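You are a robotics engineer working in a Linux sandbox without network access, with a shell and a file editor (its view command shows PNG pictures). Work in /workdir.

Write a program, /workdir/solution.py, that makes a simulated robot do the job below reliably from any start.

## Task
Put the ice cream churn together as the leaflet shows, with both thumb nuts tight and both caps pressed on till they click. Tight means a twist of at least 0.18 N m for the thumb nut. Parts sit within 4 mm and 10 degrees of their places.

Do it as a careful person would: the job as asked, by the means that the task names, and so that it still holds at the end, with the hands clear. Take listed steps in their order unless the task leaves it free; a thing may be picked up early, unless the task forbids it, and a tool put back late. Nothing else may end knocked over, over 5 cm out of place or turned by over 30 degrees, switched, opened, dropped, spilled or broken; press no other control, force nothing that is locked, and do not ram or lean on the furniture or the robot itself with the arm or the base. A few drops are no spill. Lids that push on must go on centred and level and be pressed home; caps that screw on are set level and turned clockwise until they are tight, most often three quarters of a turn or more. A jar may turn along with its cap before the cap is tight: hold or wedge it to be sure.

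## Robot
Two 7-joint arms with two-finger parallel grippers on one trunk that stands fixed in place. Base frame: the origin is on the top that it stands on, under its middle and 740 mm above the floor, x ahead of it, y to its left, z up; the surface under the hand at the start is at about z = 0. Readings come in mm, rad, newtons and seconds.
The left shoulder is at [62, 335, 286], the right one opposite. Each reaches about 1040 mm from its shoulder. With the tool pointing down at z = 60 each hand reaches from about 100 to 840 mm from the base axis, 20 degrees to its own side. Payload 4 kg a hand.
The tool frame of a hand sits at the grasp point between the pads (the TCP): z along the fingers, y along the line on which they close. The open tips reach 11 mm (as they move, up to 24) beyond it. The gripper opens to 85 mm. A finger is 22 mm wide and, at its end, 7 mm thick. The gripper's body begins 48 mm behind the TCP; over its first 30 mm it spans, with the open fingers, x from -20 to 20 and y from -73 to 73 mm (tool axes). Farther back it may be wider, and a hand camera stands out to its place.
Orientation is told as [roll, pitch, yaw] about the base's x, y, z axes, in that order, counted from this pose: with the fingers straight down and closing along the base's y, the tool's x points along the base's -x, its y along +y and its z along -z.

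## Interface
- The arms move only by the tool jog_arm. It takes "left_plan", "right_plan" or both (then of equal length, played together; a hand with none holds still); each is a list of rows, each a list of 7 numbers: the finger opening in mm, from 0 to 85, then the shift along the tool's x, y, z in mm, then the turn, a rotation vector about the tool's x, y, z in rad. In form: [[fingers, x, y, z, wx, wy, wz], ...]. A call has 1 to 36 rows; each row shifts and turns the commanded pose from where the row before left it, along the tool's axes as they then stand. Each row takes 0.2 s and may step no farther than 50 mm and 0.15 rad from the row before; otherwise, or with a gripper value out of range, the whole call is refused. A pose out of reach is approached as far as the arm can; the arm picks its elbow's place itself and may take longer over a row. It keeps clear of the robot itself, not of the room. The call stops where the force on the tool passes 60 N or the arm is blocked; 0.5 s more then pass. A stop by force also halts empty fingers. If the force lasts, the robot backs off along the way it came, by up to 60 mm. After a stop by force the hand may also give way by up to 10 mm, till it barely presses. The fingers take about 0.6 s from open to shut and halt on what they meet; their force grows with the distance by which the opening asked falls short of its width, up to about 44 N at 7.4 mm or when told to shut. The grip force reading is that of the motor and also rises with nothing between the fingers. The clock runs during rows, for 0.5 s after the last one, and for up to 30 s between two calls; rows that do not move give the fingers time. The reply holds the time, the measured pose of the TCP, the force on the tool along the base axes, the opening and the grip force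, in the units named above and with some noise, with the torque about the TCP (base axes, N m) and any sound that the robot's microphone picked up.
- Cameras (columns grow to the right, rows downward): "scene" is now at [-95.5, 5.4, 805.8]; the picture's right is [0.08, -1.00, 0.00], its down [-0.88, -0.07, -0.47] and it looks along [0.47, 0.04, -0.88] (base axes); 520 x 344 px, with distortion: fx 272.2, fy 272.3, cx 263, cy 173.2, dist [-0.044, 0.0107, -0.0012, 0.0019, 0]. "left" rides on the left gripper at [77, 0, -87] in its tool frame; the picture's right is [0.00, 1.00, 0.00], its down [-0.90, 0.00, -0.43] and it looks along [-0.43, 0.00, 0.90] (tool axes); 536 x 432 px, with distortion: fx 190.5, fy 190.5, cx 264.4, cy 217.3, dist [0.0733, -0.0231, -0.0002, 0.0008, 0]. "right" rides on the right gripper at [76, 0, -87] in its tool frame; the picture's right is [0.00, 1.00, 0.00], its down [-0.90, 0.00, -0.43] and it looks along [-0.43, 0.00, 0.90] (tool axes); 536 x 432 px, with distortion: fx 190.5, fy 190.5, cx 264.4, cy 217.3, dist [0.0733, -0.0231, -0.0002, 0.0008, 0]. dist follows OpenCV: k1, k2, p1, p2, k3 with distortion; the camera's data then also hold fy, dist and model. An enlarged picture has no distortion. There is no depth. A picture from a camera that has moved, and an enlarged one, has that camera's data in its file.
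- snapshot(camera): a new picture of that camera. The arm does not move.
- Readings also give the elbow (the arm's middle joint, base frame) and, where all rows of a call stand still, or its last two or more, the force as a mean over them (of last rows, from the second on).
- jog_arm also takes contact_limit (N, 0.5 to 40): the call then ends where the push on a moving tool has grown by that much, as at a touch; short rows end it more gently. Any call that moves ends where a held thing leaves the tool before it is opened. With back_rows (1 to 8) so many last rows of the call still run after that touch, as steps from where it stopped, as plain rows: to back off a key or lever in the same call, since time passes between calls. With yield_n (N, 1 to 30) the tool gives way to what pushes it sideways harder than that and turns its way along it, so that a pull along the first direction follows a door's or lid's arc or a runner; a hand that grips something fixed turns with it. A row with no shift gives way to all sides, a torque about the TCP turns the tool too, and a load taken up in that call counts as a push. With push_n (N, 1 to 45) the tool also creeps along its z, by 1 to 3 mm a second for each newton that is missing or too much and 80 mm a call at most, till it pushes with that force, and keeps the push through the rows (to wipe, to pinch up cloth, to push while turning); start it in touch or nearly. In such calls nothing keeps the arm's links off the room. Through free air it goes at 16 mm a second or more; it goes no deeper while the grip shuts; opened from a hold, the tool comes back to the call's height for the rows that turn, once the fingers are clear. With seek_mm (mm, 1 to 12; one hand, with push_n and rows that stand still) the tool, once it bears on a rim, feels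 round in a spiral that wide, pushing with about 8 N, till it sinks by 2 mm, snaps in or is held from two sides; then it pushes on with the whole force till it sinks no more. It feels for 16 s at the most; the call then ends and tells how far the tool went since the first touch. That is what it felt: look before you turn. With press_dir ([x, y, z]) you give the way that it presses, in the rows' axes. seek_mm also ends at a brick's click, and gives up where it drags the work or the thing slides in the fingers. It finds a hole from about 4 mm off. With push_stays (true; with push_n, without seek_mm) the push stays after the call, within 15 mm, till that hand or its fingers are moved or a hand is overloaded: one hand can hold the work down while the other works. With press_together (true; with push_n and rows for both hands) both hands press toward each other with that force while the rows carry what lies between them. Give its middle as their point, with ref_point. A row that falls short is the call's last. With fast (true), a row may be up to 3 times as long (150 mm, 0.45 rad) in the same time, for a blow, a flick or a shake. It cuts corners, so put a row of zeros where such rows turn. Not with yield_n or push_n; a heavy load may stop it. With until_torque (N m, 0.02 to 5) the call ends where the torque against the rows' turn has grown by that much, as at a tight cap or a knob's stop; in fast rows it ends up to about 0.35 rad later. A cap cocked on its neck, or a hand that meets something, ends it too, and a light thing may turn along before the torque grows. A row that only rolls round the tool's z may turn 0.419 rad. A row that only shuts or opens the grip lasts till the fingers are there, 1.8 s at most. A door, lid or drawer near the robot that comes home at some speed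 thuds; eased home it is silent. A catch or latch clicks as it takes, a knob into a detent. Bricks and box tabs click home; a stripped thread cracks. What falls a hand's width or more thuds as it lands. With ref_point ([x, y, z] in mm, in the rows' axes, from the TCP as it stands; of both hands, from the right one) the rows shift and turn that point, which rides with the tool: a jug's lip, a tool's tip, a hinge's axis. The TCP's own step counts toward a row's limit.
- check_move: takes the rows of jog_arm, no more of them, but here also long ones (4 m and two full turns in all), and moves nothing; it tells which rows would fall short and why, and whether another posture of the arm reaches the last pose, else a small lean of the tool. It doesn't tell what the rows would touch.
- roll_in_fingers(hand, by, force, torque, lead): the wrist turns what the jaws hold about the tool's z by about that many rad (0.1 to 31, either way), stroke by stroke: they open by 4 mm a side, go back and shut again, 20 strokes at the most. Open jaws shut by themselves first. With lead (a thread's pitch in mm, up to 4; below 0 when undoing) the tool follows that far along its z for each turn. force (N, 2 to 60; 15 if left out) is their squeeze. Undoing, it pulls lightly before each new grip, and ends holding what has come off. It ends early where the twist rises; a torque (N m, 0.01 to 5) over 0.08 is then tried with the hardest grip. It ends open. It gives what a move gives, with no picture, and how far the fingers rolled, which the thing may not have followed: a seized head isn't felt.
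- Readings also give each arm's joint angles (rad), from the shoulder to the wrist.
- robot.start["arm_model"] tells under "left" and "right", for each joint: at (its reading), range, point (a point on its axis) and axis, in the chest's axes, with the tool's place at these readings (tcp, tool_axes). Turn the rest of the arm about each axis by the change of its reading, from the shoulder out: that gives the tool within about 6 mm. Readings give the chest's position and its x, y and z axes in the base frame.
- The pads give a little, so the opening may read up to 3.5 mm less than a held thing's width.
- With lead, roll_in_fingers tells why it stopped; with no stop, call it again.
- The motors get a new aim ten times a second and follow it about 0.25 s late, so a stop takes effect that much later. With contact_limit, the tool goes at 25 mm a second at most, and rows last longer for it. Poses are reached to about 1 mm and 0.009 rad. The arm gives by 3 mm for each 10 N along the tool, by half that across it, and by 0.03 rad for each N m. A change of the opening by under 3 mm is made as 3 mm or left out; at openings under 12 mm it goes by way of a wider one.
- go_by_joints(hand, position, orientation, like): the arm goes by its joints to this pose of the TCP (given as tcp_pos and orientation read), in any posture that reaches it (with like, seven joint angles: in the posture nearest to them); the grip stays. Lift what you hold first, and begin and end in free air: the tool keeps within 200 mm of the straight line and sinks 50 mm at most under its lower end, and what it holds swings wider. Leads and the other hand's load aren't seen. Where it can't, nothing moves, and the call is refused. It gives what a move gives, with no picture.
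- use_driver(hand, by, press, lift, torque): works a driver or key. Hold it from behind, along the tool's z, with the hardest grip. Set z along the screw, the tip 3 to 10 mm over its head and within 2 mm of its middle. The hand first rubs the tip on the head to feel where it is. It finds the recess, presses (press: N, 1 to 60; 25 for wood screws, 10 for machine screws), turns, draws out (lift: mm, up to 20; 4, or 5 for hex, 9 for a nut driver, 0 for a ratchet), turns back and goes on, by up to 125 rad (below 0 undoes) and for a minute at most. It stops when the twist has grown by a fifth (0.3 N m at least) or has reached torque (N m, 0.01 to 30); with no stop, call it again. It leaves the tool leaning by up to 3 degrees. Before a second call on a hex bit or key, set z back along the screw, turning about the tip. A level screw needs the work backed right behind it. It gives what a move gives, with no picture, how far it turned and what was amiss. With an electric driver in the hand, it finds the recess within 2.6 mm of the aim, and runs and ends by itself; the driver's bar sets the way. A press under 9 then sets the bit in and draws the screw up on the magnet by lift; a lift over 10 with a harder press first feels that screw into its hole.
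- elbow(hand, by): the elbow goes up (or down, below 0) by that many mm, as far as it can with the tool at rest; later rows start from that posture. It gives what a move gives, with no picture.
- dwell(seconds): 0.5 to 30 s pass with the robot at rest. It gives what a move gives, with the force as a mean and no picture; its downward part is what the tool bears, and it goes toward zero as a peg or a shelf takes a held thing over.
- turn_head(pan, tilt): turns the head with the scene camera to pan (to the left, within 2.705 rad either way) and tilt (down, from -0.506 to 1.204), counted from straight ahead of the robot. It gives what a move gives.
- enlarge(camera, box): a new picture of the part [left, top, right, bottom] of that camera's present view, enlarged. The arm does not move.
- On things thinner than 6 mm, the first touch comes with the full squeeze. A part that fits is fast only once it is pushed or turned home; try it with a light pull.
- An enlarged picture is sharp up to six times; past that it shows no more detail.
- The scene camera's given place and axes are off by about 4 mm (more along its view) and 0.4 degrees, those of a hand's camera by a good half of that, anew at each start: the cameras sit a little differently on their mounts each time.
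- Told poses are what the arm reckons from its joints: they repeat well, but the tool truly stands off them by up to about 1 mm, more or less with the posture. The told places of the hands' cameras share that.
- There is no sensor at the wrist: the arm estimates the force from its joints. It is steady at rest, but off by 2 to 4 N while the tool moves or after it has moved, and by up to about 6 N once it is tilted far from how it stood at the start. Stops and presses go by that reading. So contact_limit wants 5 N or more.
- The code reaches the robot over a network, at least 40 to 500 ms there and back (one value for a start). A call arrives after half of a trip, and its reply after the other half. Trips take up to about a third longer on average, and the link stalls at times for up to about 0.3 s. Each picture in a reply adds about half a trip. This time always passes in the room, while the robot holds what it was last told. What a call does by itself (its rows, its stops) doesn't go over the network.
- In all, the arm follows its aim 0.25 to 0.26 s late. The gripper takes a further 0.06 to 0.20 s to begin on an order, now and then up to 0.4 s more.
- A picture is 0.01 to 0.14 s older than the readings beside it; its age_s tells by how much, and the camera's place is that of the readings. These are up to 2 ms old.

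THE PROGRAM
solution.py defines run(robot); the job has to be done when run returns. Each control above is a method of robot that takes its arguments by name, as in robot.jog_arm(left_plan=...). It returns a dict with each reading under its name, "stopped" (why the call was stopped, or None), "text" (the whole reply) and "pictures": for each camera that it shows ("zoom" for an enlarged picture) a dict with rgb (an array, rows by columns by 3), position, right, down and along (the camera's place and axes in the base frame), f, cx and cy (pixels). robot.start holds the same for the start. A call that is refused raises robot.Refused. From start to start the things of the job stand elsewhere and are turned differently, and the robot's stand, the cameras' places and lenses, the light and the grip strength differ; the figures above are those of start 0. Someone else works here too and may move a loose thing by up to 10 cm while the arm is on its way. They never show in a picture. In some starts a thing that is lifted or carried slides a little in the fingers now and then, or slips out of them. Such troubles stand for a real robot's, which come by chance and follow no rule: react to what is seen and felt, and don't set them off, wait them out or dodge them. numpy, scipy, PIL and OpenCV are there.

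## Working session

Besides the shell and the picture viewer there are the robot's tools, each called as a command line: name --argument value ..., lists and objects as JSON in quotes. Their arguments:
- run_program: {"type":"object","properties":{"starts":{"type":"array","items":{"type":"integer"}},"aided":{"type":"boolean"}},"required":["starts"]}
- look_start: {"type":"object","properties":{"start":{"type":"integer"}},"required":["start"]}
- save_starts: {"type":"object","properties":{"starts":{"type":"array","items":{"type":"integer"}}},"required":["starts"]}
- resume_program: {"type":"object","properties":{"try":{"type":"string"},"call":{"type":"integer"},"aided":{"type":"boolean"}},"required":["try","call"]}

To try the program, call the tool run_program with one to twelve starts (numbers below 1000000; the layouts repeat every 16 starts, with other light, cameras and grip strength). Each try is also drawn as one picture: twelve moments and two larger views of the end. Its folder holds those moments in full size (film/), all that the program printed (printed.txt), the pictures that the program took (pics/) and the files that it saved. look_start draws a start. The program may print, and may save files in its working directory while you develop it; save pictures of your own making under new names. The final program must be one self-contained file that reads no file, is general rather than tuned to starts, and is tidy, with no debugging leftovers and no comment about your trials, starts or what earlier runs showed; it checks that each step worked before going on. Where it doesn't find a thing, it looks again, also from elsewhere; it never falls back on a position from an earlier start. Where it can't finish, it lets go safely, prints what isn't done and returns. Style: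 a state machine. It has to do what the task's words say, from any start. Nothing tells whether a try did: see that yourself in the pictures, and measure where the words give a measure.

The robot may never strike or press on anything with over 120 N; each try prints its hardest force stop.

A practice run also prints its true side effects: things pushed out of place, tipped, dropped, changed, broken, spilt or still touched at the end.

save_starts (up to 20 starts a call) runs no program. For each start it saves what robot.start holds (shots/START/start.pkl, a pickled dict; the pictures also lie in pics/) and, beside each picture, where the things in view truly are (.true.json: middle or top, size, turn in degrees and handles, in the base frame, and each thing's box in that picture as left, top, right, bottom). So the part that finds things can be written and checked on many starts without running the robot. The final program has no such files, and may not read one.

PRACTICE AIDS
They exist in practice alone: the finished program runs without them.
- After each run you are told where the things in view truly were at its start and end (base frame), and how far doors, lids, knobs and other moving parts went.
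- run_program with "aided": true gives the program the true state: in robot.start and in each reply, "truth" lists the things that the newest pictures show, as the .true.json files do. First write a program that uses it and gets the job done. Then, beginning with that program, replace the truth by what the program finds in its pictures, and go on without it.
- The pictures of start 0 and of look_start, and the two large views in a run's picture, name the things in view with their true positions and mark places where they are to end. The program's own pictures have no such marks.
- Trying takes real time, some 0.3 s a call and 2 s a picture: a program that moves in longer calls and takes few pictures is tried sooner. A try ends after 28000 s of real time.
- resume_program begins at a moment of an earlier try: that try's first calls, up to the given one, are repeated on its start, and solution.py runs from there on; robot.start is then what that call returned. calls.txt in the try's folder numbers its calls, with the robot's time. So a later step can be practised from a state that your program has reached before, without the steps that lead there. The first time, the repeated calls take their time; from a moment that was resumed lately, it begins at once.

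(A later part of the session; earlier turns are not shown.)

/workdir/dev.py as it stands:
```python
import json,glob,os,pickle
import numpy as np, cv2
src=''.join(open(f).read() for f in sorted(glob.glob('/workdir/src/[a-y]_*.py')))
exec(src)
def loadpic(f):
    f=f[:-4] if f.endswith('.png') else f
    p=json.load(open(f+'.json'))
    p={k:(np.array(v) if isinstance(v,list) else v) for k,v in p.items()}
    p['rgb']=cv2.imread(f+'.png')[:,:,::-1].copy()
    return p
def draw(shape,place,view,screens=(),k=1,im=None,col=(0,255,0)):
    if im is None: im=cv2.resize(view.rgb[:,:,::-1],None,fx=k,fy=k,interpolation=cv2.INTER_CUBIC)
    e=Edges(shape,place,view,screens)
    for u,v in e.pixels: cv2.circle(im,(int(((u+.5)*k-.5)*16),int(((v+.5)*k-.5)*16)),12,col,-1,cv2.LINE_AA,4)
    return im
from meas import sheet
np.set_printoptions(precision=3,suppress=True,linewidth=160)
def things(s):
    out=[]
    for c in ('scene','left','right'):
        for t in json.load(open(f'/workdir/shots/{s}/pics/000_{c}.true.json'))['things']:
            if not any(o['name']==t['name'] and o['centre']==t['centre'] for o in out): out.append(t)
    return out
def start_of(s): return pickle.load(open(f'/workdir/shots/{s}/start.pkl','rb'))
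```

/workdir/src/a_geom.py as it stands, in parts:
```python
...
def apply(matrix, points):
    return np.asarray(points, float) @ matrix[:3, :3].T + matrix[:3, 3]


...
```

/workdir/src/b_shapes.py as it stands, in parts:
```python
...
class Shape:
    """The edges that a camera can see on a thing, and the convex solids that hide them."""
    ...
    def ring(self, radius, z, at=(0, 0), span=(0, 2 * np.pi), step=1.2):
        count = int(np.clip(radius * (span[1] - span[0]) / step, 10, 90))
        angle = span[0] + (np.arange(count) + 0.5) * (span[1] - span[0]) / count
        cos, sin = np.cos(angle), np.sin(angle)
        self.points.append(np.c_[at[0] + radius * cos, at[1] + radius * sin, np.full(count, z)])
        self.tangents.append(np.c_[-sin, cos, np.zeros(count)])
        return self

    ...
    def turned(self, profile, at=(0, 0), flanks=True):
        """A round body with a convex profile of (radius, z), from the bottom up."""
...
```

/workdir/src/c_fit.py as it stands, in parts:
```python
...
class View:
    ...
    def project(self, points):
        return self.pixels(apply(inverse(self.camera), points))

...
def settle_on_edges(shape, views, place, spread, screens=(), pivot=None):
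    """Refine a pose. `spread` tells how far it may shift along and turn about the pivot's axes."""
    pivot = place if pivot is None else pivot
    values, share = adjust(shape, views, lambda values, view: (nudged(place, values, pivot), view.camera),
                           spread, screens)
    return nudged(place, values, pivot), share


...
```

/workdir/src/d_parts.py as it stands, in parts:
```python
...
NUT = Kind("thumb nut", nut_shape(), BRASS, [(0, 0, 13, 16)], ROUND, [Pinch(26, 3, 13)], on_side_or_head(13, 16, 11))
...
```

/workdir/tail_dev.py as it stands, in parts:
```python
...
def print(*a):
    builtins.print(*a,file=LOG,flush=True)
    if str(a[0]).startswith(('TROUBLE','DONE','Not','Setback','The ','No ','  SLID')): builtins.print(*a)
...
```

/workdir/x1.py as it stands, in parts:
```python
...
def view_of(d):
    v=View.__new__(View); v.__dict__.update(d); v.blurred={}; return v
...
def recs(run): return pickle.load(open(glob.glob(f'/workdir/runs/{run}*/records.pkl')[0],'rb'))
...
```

run_program --starts '[36,41]' --aided true

```text
start 36: the program ran to its end; ended at 2137 s after 1001 calls; force stops 0; side effects: none; picture: runs/042_start36/film.png
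truly, at the start (base frame, mm): churn tub middle [364.0, 60.0, 81.0], turned 45.0 degrees; cream can middle [203.0, -97.0, 53.0], turned -141.0 degrees; dasher shaft middle [81.0, -152.0, 83.0], turned 45.0 degrees; can lid middle [445.0, -107.0, 13.0], turned 143.0 degrees; wooden scraper middle [198.0, -269.0, 51.0], turned 45.0 degrees; wooden scraper middle [156.0, -226.0, 51.0], turned 45.0 degrees; bridge bar middle [606.0, 444.0, 5.0], turned -126.0 degrees; bearing collar middle [253.0, 230.0, 4.0], turned -171.0 degrees; crank arm middle [222.0, 115.0, 37.0], turned -134.0 degrees; crank grip middle [458.0, 346.0, 25.0], turned 159.0 degrees; thumb nut middle [513.0, 223.0, 8.0], turned 30.0 degrees; thumb nut middle [578.0, 110.0, 8.0], turned -67.0 degrees; shaft cap middle [426.0, 208.0, 9.0], turned -115.0 degrees; grip cap middle [741.0, 287.0, 8.0], turned 52.0 degrees; leaflet middle [376.0, 472.0, 133.0], turned 44.0 degrees
truly, at the end (base frame, mm): churn tub middle [364.0, 60.0, 81.0], turned 45.0 degrees; cream can middle [364.0, 61.0, 65.0], turned -156.0 degrees; dasher shaft middle [364.0, 61.0, 99.0], turned -139.0 degrees; can lid middle [364.0, 61.0, 124.0], turned 120.0 degrees; bridge bar middle [365.0, 61.0, 143.0], turned -135.0 degrees; bearing collar middle [364.0, 61.0, 152.0], turned -141.0 degrees; crank arm middle [222.0, 115.0, 37.0], turned -134.0 degrees; crank grip middle [458.0, 346.0, 25.0], turned 159.0 degrees; thumb nut middle [577.0, 168.0, 13.0], turned 18.0 degrees; thumb nut middle [434.0, 130.0, 156.0], turned -66.0 degrees; shaft cap middle [426.0, 208.0, 9.0], turned -115.0 degrees; grip cap middle [741.0, 287.0, 8.0], turned 52.0 degrees; leaflet middle [376.0, 472.0, 133.0], turned 44.0 degrees
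Setback TEST drop dasher [  83. -156.   57.]
Setback: the dasher slipped out of the left hand.
Setback TEST drop scraper [ 387. -162.  114.]
Setback: the scraper slipped out of the left hand.
Setback TEST drop scraper [ 281. -160.  103.]
Setback: the scraper slipped out of the left hand.
Setback TEST drop lid [ 443. -108.  156.]
Setback: the lid slipped out of the left hand.
Setback TEST drop bridge [596. 374.  57.]
Setback: the bridge slipped out of the left hand.
Setback: the bridge is no longer where it was.
Setback TEST drop collar [260. 234. 185.]
Setback: the collar slipped out of the right hand.
Setback TEST drop thumb nut [578. 108.  34.]
Setback: the thumb nut slipped out of the left hand.
Setback TEST drop thumb nut [550. 112.  91.]
Setback: the thumb nut slipped out of the left hand.
No hand can take the thumb nut.
Not done: thumb nut, crank arm, shaft cap, crank grip, grip cap.

start 41: the program ran to its end; ended at 340 s after 277 calls; force stops 0; side effects: none; picture: runs/042_start41/film.png
truly, at the start (base frame, mm): churn tub middle [446.0, 58.0, 81.0], turned -42.0 degrees; cream can middle [226.0, -7.0, 53.0], turned 173.0 degrees; dasher shaft middle [117.0, -117.0, 83.0], turned 45.0 degrees; can lid middle [369.0, -164.0, 13.0], turned -67.0 degrees; wooden scraper middle [233.0, -233.0, 51.0], turned 45.0 degrees; wooden scraper middle [191.0, -191.0, 51.0], turned 45.0 degrees; bridge bar middle [652.0, 358.0, 5.0], turned -105.0 degrees; bearing collar middle [629.0, 57.0, 4.0], turned 74.0 degrees; crank arm middle [602.0, 143.0, 37.0], turned -27.0 degrees; crank grip middle [509.0, 263.0, 25.0], turned -31.0 degrees; thumb nut middle [249.0, 178.0, 8.0], turned 7.0 degrees; thumb nut middle [725.0, 184.0, 8.0],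 turned 97.0 degrees; shaft cap middle [474.0, 309.0, 9.0], turned -134.0 degrees; grip cap middle [670.0, 84.0, 8.0], turned 26.0 degrees; leaflet middle [340.0, 488.0, 133.0], turned 40.0 degrees
truly, at the end (base frame, mm): churn tub middle [446.0, 58.0, 81.0], turned -42.0 degrees; cream can middle [445.0, 58.0, 65.0], turned 54.0 degrees; dasher shaft middle [369.0, -62.0, 6.0], turned 102.0 degrees; can lid middle [369.0, -164.0, 13.0], turned -67.0 degrees; wooden scraper middle [233.0, -233.0, 51.0], turned 45.0 degrees; wooden scraper middle [191.0, -191.0, 51.0], turned 45.0 degrees; bridge bar middle [652.0, 358.0, 5.0], turned -105.0 degrees; bearing collar middle [629.0, 57.0, 4.0], turned 74.0 degrees; crank arm middle [602.0, 143.0, 37.0], turned -27.0 degrees; crank grip middle [509.0, 263.0, 25.0], turned -31.0 degrees; thumb nut middle [249.0, 178.0, 8.0], turned 7.0 degrees; thumb nut middle [725.0, 184.0, 8.0], turned 97.0 degrees; shaft cap middle [474.0, 309.0, 9.0], turned -134.0 degrees; grip cap middle [670.0, 84.0, 8.0], turned 26.0 degrees; leaflet middle [340.0, 488.0, 133.0], turned 40.0 degrees
Setback: the cream can is no longer where it was.
Setback TEST drop cream can [182. -78. 201.]
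Setback: the cream can slipped out of the right hand.
Setback TEST drop dasher [285. -71. 114.]
Setback: the dasher slipped out of the left hand.
No hand can take the dasher.
Not done: dasher, scraper, scraper, lid, bridge, collar, thumb nut, thumb nut, crank arm, shaft cap, crank grip, grip cap.
```

```bash
cd /workdir; python3 an.py 042_start41; tail -22 runs/042_start36/log.txt | cut -c1-220; grep -E "^found|Setback" runs/042_start36/log.txt | sed -n '13,$p' | cut -c1-170; grep -n -B6 "no longer where" runs/042*/log.txt | cut -c1-230
```

```text
== 042_start41
[2] locate cream can 0.05 err [-46.6, 21.6, 0.1]
Setback: the cream can is no longer where it was.
found cream can rest 0 [179.8  18.7   0. ] 14 | true-mine [-0.8 -0.7  0. ] yaw 173.0 tilt 0 z [0.0, 106.0] call 175
Setback TEST drop cream can [182. -78. 201.]
    * 190 stopped in row 6 (right hand): the held thing left the tool; the commanded pose is now the measured one
Setback: the cream can slipped out of the right hand.
found cream can rest 0 [172.6  33.7   0. ] 14 | true-mine [-0.6 -0.7  0. ] yaw 171.0 tilt 0 z [0.0, 106.0] call 202
Setback TEST drop dasher [285. -71. 114.]
    * 260 heard: thud
Setback: the dasher slipped out of the left hand.
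found dasher rest 1 [287.8 -77.5   5.6] 12 | true-mine [-0.  -1.5  0.4] yaw 102.0 tilt 91 z [-1.0, 12.0] call 273
No hand can take the dasher.
Not done: dasher, scraper, scraper, lid, bridge, collar, thumb nut, thumb nut, crank arm, shaft cap, crank grip, grip cap.
found thumb nut rest 1 [580.7 156.6  13. ] 108 | true-mine [-1.2  3.8  0. ] yaw 18.0 tilt 90 z [-2.0, 28.0] call 927
[115] locate thumb nut 0.85 at [580.7 156.6  13. ] 107.6 moved [-0.   0.1  0. ] [ 0.3 -0.  -0. ] | true-mine [-1.2  3.8  0. ] yaw 18.0 tilt 90 z [-2.0, 28.0]
PLAN thumb nut left effort 8.8 rest 1 polar [ -0.3  538.75  26.11  -0.96   0.7 ] spot (0, array([575.07, 165.19]), array([ -0.29, 541.53,  19.41,   1.6 ,  -0.87])) call 928 t 1928.9
found thumb nut rest 1 [574.2 173.5  13. ] -72 | true-mine [0.3 2.2 0. ] yaw 18.0 tilt 90 z [-2.0, 28.0] call 940
[116] locate thumb nut 0.63 at [574.2 173.4  13. ] 105.4 moved [ 0.  -0.   0.1] [ 0.1  0.  -0. ] | true-mine [0.4 2.2 0. ] yaw 18.0 tilt 90 z [-2.0, 28.0]
PLAN thumb nut right effort 8.8 rest 1 polar [  0.75 716.54  26.11  -2.02  -0.7 ] spot (0, array([575.07, 165.19]), array([  0.75, 710.96,  19.41,   0.82,   0.87])) call 941 t 1962.2
found thumb nut rest 1 [580.2 156.7  13. ] 108 | true-mine [-0.8  3.7  0. ] yaw 18.0 tilt 90 z [-2.0, 28.0] call 950
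[117] locate thumb nut 0.86 at [580.2 156.8  13. ] 107.3 moved [-0.  -0.   0.1] [ 0. -0. -0.] | true-mine [-0.8  3.5  0. ] yaw 18.0 tilt 90 z [-2.0, 28.0]
PLAN thumb nut left effort 8.8 rest 1 polar [ -0.3  538.27  26.12  -0.96   0.7 ] spot (0, array([575.07, 165.19]), array([ -0.29, 541.53,  19.41,   1.6 ,  -0.87])) call 951 t 1992.9
found thumb nut rest 1 [574.1 173.4  13. ] -72 | true-mine [0.5 2.2 0. ] yaw 18.0 tilt 90 z [-2.0, 28.0] call 963
[118] locate thumb nut 0.57 at [574.1 173.4  13. ] 102.6 moved [ 0.  0. -0.] [0.2 0.  0. ] | true-mine [0.5 2.2 0. ] yaw 18.0 tilt 90 z [-2.0, 28.0]
PLAN thumb nut right effort 8.8 rest 1 polar [  0.75 716.52  26.11  -2.01  -0.7 ] spot (0, array([575.07, 165.19]), array([  0.75, 710.96,  19.41,   0.82,   0.87])) call 964 t 2025.7
found thumb nut rest 1 [580.3 156.5  13. ] 108 | true-mine [-0.9  3.9  0. ] yaw 18.0 tilt 90 z [-2.0, 28.0] call 973
[119] locate thumb nut 0.86 at [580.4 156.3  13. ] 108.4 moved [ 0.  -0.  -0.2] [-0.1 -0.   0. ] | true-mine [-0.9  4.1  0. ] yaw 18.0 tilt 90 z [-2.0, 28.0]
PLAN thumb nut left effort 8.8 rest 1 polar [ -0.3  538.55  26.11  -0.96   0.7 ] spot (0, array([575.07, 165.19]), array([ -0.29, 541.53,  19.41,   1.6 ,  -0.87])) call 974 t 2056.3
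found thumb nut rest 1 [574.  173.4  13. ] -72 | true-mine [0.6 2.2 0. ] yaw 18.0 tilt 90 z [-2.0, 28.0] call 986
[120] locate thumb nut 0.58 at [574.  173.4  13. ] 105.6 moved [-0.   0.1  0. ] [ 0.3  0.  -0. ] | true-mine [0.5 2.2 0. ] yaw 18.0 tilt 90 z [-2.0, 28.0]
PLAN thumb nut right effort 8.8 rest 1 polar [  0.75 716.47  26.11  -2.01  -0.7 ] spot (0, array([575.07, 165.19]), array([  0.75, 710.96,  19.41,   0.82,   0.87])) call 987 t 2089.4
found thumb nut rest 1 [580.3 156.6  13. ] 108 | true-mine [-0.8  3.8  0. ] yaw 18.0 tilt 90 z [-2.0, 28.0] call 996
[121] locate thumb nut 0.82 at [580.3 156.7  13. ] 107.6 moved [-0.   0.   0.1] [-0. -0.  0.] | true-mine [-0.8  3.7  0. ] yaw 18.0 tilt 90 z [-2.0, 28.0]
No hand can take the thumb nut.
Not done: thumb nut, crank arm, shaft cap, crank grip, grip cap.
Setback TEST drop dasher [  83. -156.   57.]
Setback: the dasher slipped out of the left hand.
found dasher rest 0 [  79.3 -151.6    0. ] 44 | true-mine [ 1.7 -0.4  0. ] yaw 44.0 tilt 0 z [0.0, 167.0] call 172
Setback TEST drop scraper [ 387. -162.  114.]
Setback: the scraper slipped out of the left hand.
found scraper rest 0 [ 369.9 -185.2    0. ] 133 | true-mine [2.1 0.2 0.5] yaw -46.0 tilt 0 z [0.0, 57.0] call 247
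Setback TEST drop scraper [ 281. -160.  103.]
Setback: the scraper slipped out of the left hand.
found scraper rest 0 [ 263.9 -191.5    0. ] 45 | true-mine [ 2.1 -0.5  0.5] yaw 45.0 tilt 0 z [0.0, 57.0] call 329
Setback TEST drop lid [ 443. -108.  156.]
Setback: the lid slipped out of the left hand.
found lid rest 0 [ 441.5 -114.1    0. ] 14 | true-mine [1.5 0.1 0.5] yaw 141.0 tilt 0 z [0.0, 25.0] call 392
Setback TEST drop bridge [596. 374.  57.]
Setback: the bridge slipped out of the left hand.
found bridge rest 0 [606.5 419.5   0. ] 54 | true-mine [-0.5  2.5  0. ] yaw -125.0 tilt 0 z [0.0, 10.0] call 448
Setback: the bridge is no longer where it was.
found bridge rest 0 [542.9 398.3   0. ] 55 | true-mine [1.1 0.7 0. ] yaw -124.0 tilt 0 z [0.0, 10.0] call 462
Setback TEST drop collar [260. 234. 185.]
Setback: the collar slipped out of the right hand.
found collar rest 0 [253.7 229.3   0. ] 0 | true-mine [ 0.3 -0.3  0. ] yaw -166.0 tilt 0 z [0.0, 8.0] call 530
found collar rest 0 [254.  228.4   0. ] 30 | true-mine [-0.   0.6  0. ] yaw -166.0 tilt 0 z [0.0, 8.0] call 535
Setback TEST drop thumb nut [578. 108.  34.]
Setback: the thumb nut slipped out of the left hand.
found thumb nut rest 0 [578.7 107.9   0. ] 0 | true-mine [1.3 1.1 0. ] yaw -61.0 tilt 0 z [0.0, 16.0] call 589
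found thumb nut rest 0 [579.8 107.7   0. ] -30 | true-mine [0.2 1.3 0. ] yaw -61.0 tilt 0 z [0.0, 16.0] call 594
Setback TEST drop thumb nut [550. 112.  91.]
Setback: the thumb nut slipped out of the left hand.
found thumb nut rest 2 [570.4 176.3  16. ] 0 | true-mine [ 0.6  0.7 -0. ] yaw -116.0 tilt 180 z [0.0, 16.0] call 664
found thumb nut rest 2 [570.8 176.4  16. ] 75 | true-mine [ 0.2  0.6 -0. ] yaw -116.0 tilt 180 z [0.0, 16.0] call 669
found thumb nut rest 1 [580.5 156.4  13. ] 108 | true-mine [-1.  4. -0.] yaw 18.0 tilt 90 z [-2.0, 28.0] call 697
found thumb nut rest 1 [574.3 173.6  13. ] -72 | true-mine [ 0.3  2.  -0. ] yaw 18.0 tilt 90 z [-2.0, 28.0] call 710
found thumb nut rest 1 [580.4 156.3  13. ] 108 | true-mine [-0.9  4.1 -0. ] yaw 18.0 tilt 90 z [-2.0, 28.0] call 720
found thumb nut rest 1 [574.1 173.8  13. ] -72 | true-mine [0.4 1.8 0. ] yaw 18.0 tilt 90 z [-2.0, 28.0] call 733
found thumb nut rest 1 [580.4 156.8  13. ] 108 | true-mine [-1.   3.6  0. ] yaw 18.0 tilt 90 z [-2.0, 28.0] call 743
found thumb nut rest 1 [574.2 173.6  13. ] -72 | true-mine [0.3 2.  0. ] yaw 18.0 tilt 90 z [-2.0, 28.0] call 756
found thumb nut rest 1 [580.3 156.7  13. ] 109 | true-mine [-0.8  3.7  0. ] yaw 18.0 tilt 90 z [-2.0, 28.0] call 766
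found thumb nut rest 1 [574.  173.6  13. ] -72 | true-mine [0.5 2.  0. ] yaw 18.0 tilt 90 z [-2.0, 28.0] call 779
found thumb nut rest 1 [580.4 156.4  13. ] 108 | true-mine [-0.9  4.   0. ] yaw 18.0 tilt 90 z [-2.0, 28.0] call 789
found thumb nut rest 1 [574.2 173.6  13. ] -72 | true-mine [0.4 2.  0. ] yaw 18.0 tilt 90 z [-2.0, 28.0] call 802
found thumb nut rest 1 [580.5 156.6  13. ] 107 | true-mine [-1.1  3.7  0. ] yaw 18.0 tilt 90 z [-2.0, 28.0] call 812
found thumb nut rest 1 [574.1 173.4  13. ] -72 | true-mine [0.4 2.2 0. ] yaw 18.0 tilt 90 z [-2.0, 28.0] call 825
found thumb nut rest 1 [580.4 156.8  13. ] 108 | true-mine [-1.   3.6  0. ] yaw 18.0 tilt 90 z [-2.0, 28.0] call 835
found thumb nut rest 1 [574.1 173.6  13. ] -72 | true-mine [0.5 2.  0. ] yaw 18.0 tilt 90 z [-2.0, 28.0] call 848
found thumb nut rest 1 [580.2 156.7  13. ] 108 | true-mine [-0.8  3.7  0. ] yaw 18.0 tilt 90 z [-2.0, 28.0] call 858
found thumb nut rest 1 [574.2 173.4  13. ] -72 | true-mine [0.4 2.2 0. ] yaw 18.0 tilt 90 z [-2.0, 28.0] call 871
found thumb nut rest 1 [580.6 156.2  13. ] 108 | true-mine [-1.2  4.2  0. ] yaw 18.0 tilt 90 z [-2.0, 28.0] call 881
found thumb nut rest 1 [574.2 173.7  13. ] -72 | true-mine [0.4 2.  0. ] yaw 18.0 tilt 90 z [-2.0, 28.0] call 894
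found thumb nut rest 1 [580.3 156.8  13. ] 108 | true-mine [-0.9  3.6  0. ] yaw 18.0 tilt 90 z [-2.0, 28.0] call 904
found thumb nut rest 1 [574.4 173.6  13. ] -72 | true-mine [0.2 2.  0. ] yaw 18.0 tilt 90 z [-2.0, 28.0] call 917
found thumb nut rest 1 [580.7 156.6  13. ] 108 | true-mine [-1.2  3.8  0. ] yaw 18.0 tilt 90 z [-2.0, 28.0] call 927
found thumb nut rest 1 [574.2 173.5  13. ] -72 | true-mine [0.3 2.2 0. ] yaw 18.0 tilt 90 z [-2.0, 28.0] call 940
found thumb nut rest 1 [580.2 156.7  13. ] 108 | true-mine [-0.8  3.7  0. ] yaw 18.0 tilt 90 z [-2.0, 28.0] call 950
found thumb nut rest 1 [574.1 173.4  13. ] -72 | true-mine [0.5 2.2 0. ] yaw 18.0 tilt 90 z [-2.0, 28.0] call 963
found thumb nut rest 1 [580.3 156.5  13. ] 108 | true-mine [-0.9  3.9  0. ] yaw 18.0 tilt 90 z [-2.0, 28.0] call 973
found thumb nut rest 1 [574.  173.4  13. ] -72 | true-mine [0.6 2.2 0. ] yaw 18.0 tilt 90 z [-2.0, 28.0] call 986
found thumb nut rest 1 [580.3 156.6  13. ] 108 | true-mine [-0.8  3.8  0. ] yaw 18.0 tilt 90 z [-2.0, 28.0] call 996
runs/042_start36/log.txt-129-Setback TEST drop bridge [596. 374.  57.]
runs/042_start36/log.txt-130-Setback: the bridge slipped out of the left hand.
runs/042_start36/log.txt-131-found bridge rest 0 [606.5 419.5   0. ] 54 | true-mine [-0.5  2.5  0. ] yaw -125.0 tilt 0 z [0.0, 10.0] call 448
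runs/042_start36/log.txt-132-PLAN bridge left effort 2.4 rest 0 polar [  0.15 552.7   22.54   0.8   -0.  ] spot None call 449 t 653.2
runs/042_start36/log.txt-133-[56] locate bridge 0.93 at [606.4 420.6  -0. ] 54.3 moved [ 0.8  0.7 -0. ] [-0. -0.  0.] | true-mine [-0.4  1.4  0. ] yaw -125.0 tilt 0 z [0.0, 10.0]
runs/042_start36/log.txt-134-[57] locate bridge 0.04 at [606.5 418.7  -0. ] 54.4 moved [-1.5 -1.2  0. ] [-0. -0.  0.] | true-mine [-62.5 -19.7   0. ] yaw -124.0 tilt 0 z [0.0, 10.0]
runs/042_start36/log.txt:135:Setback: the bridge is no longer where it was.
--
runs/042_start41/log.txt-14-calibrated right [ 0.16  0.19 -0.01  0.7  -0.69 -1.35  0.    0.    0.  ] [ 0.17  0.17 -0.01  0.89 -0.97 -1.3   0.    0.   -0.  ] 0.8733681071994676
runs/042_start41/log.txt-15-PLAN cream can right effort 1.7 rest 0 polar [  0.96 374.66 106.48   0.08  -0.  ] spot None call 155 t 161.3
runs/042_start41/log.txt-16-[0] locate cream can 0.71 at [226.2  -6.6  -0. ] 60.0 moved [-6.4  5.4 -0. ] [ 0. -0.  0.] | true-mine [-0.2 -0.4  0. ] yaw 173.0 tilt 0 z [0.0, 106.0]
runs/042_start41/log.txt-17-PLAN cream can right effort 1.7 rest 0 polar [  0.98 367.85 106.43   0.07  -0.  ] spot None call 159 t 168.2
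runs/042_start41/log.txt-18-[1] locate cream can 0.87 at [225.9  -6.6  -0.1] 60.0 moved [-0.1  0.2 -0.1] [ 0. -0.  0.] | true-mine [ 0.1 -0.4  0.1] yaw 173.0 tilt 0 z [0.0, 106.0]
runs/042_start41/log.txt-19-[2] locate cream can 0.05 at [225.6  -3.6  -0.1] 60.0 moved [ 2.4  1.8 -0. ] [0. 0. 0.] | true-mine [-46.6  21.6   0.1] yaw 173.0 tilt 0 z [0.0, 106.0]
runs/042_start41/log.txt:20:Setback: the cream can is no longer where it was.
```

```bash
cd /workdir && cat > x6.py <<'E'
from x1 import *
from PIL import Image
ims=[]
for r in recs('042_start36'):
    n,what,name,place,share,vd,before,scr=r
    if name=='thumb nut' and n in map(int,sys.argv[1:]):
        v=view_of(vd); c=v.project(apply(place,(0,0,8))); im=draw(NUT.shape,place,v,k=2); raw=cv2.resize(v.rgb[:,:,::-1],None,fx=2,fy=2,interpolation=cv2.INTER_CUBIC)
        x,y=(2*c).astype(int); x=np.clip(x,190,880); y=np.clip(y,190,670)
        ims.append(np.r_[raw[y-190:y+190,x-190:x+190],im[y-190:y+190,x-190:x+190]])
cv2.imwrite('m.png',np.concatenate(ims,1))
E
grep -E "^\[(9[0-9]|10[0-2])\]" runs/042_start36/log.txt | cut -c1-175; python3 x6.py 96 98 119 120
```

```text
[90] held thumb nut 0.65 at [513.2 221.1  -0. ] -0.1 moved [ 0.2 -0.4  0. ] [-0.   0.3  0. ] | true-mine [-0.3  0.9  0. ] yaw 30.0 tilt 0 z [0.0, 16.0]
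[91] locate thumb nut 0.54 at [570.7 176.1  16. ] -105.0 moved [ 0.3  0.1 -0. ] [ 0. -0.  0.] | true-mine [ 0.3  0.9 -0. ] yaw -116.0 tilt 180 z [0.0, 16.0]
[92] locate thumb nut 0.59 at [570.9 177.7  16.1] -105.0 moved [-1.6  0.1 -0. ] [ 0. -0.  0.] | true-mine [ 0.1 -0.7 -0.1] yaw -116.0 tilt 180 z [0.0, 16.0]
[93] held thumb nut 0.45 at [571.1 178.   16.1] -105.0 moved [-0.3 -0.3  0. ] [ 0.   0.7 -0. ] | true-mine [-0.  -0.9 -0.1] yaw -116.0 tilt 180 z [0.0, 16.0]
[94] held thumb nut 0.38 at [573.3 173.4  52.3] -8.8 moved [ 0. -0. -0.] [ 0.1 -0.1  0. ] | true-mine [ 0.2  2.2 -2.3] yaw 15.0 tilt 89 z [35.0, 65.0]
[95] locate thumb nut 0.82 at [580.4 156.3  13. ] 107.2 moved [-0.   0.  -0.1] [ 0.1 -0.  -0. ] | true-mine [-1.   4.1 -0. ] yaw 18.0 tilt 90 z [-2.0, 28.0]
[96] locate thumb nut 0.63 at [574.3 173.7  13. ] 106.7 moved [0. 0. 0.] [ 0.1 -0.  -0. ] | true-mine [ 0.3  2.  -0. ] yaw 18.0 tilt 90 z [-2.0, 28.0]
[97] locate thumb nut 0.82 at [580.3 156.2  13. ] 107.3 moved [ 0.   0.1 -0.1] [ 0.4 -0.  -0. ] | true-mine [-0.9  4.2  0. ] yaw 18.0 tilt 90 z [-2.0, 28.0]
[98] locate thumb nut 0.61 at [574.  173.7  13. ] -64.2 moved [-0.  -0.1  0.1] [ 0.2 -0.   0. ] | true-mine [0.5 2.  0. ] yaw 18.0 tilt 90 z [-2.0, 28.0]
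[99] locate thumb nut 0.83 at [580.4 156.7  13. ] 107.7 moved [-0.   0.  -0.1] [-0.2 -0.  -0. ] | true-mine [-0.9  3.7  0. ] yaw 18.0 tilt 90 z [-2.0, 28.0]
[100] locate thumb nut 0.63 at [574.3 173.5  13. ] 88.4 moved [0.  0.  0.1] [ 0.4 -0.   0. ] | true-mine [0.3 2.1 0. ] yaw 18.0 tilt 90 z [-2.0, 28.0]
[101] locate thumb nut 0.87 at [580.3 156.8  13. ] 107.8 moved [-0.   0.1  0.1] [ 0.7 -0.  -0. ] | true-mine [-0.8  3.6  0. ] yaw 18.0 tilt 90 z [-2.0, 28.0]
[102] locate thumb nut 0.6 at [574.1 173.6  13. ] 110.6 moved [-0.  0.  0.] [0.1 0.  0. ] | true-mine [0.5 2.  0. ] yaw 18.0 tilt 90 z [-2.0, 28.0]
```

View /workdir/m.png

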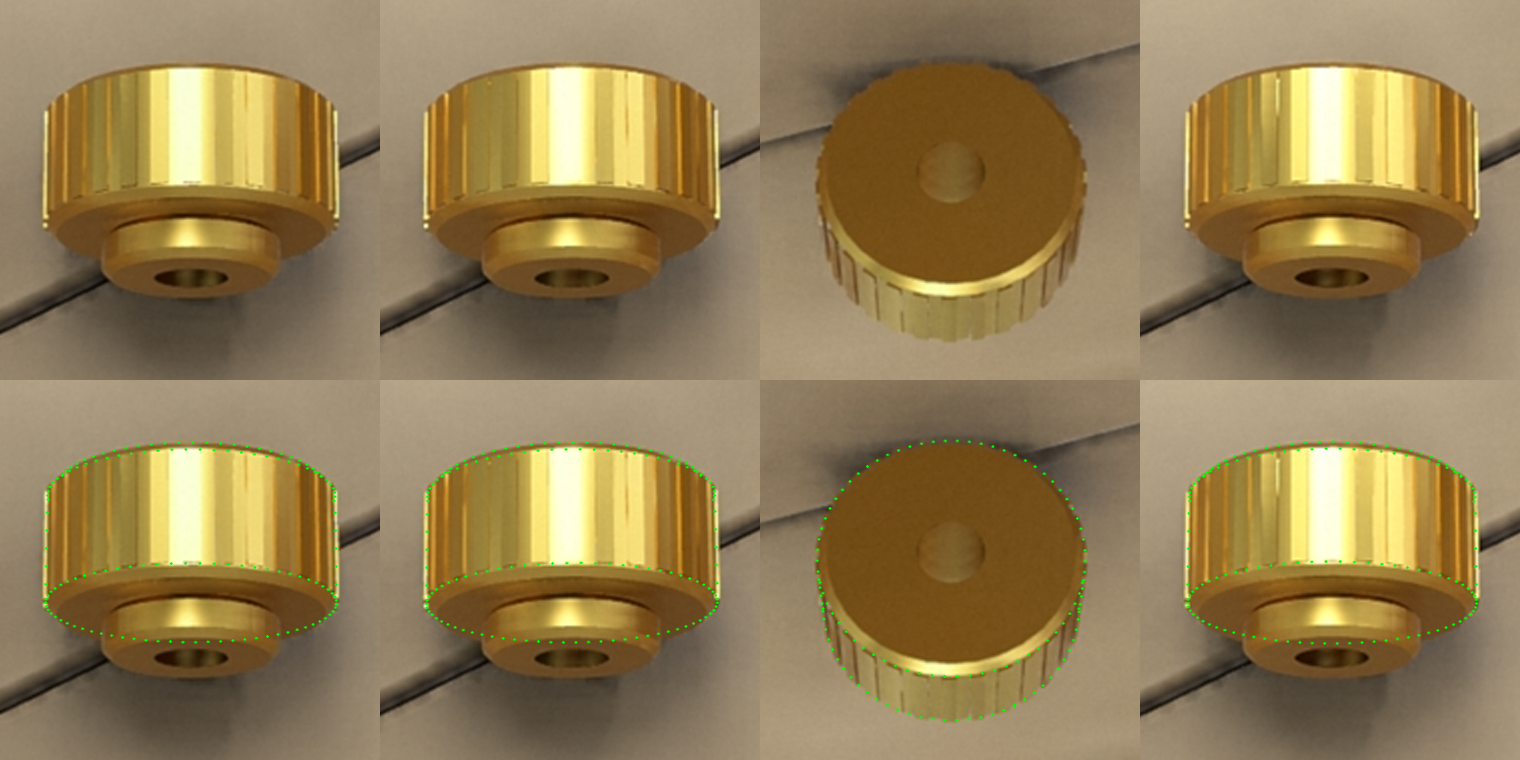

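```bash
cd /workdir && cat > x7.py <<'E'
from x1 import *
R=[r for r in recs('042_start36') if r[2]=='thumb nut' and r[0] in (91,92,96,120)]
def mk(rb,ch,rh,zb,ru):
    shape = Shape().ring(3.3, 16, step=0.5).ring(12.15, 16).ring(13.15, 15).ring(13.15, 4.8)
    shape.ring(rh,0,step=.7).ring(rb-ch,0).ring(rb,ch).ring(rb,zb).ring(ru,zb)
    shape.turned([(rb-ch,0),(rb,ch),(rb,zb)])
    return shape.turned([(ru,zb),(13.15, 4.8), (13.15, 15), (12.15, 16)])
def score(p):
    s=mk(*p); return [settle_on_edges(s,[view_of(r[5])],r[3],(1,1,.3,.01,.01,.01))[1] for r in R]
p=[7.6,.7,3.2,4,12.3]
for it in range(2):
    for i,st in enumerate((.2,.15,.15,.2,.2)):
        c=[(np.mean(score(p[:i]+[p[i]+k*st]+p[i+1:])),k) for k in (-2,-1,0,1,2) if not(i==3 and p[i]+k*st>=4.7)]; p[i]+=max(c)[1]*st
    print(np.round(p,2),np.round(score(p),2))
cv2.imwrite('m.png',np.concatenate([draw(mk(*p),settle_on_edges(mk(*p),[view_of(r[5])],r[3],(1,1,.3,.01,.01,.01))[0],view_of(r[5]),k=1.4) for r in R[1:3]],1))
E
python3 x7.py
```

```text
[ 8.   0.7  3.2  3.8 12.1] [0.75 0.7  0.74 0.78]
[ 8.   0.7  3.2  3.8 12.1] [0.75 0.7  0.74 0.78]
```

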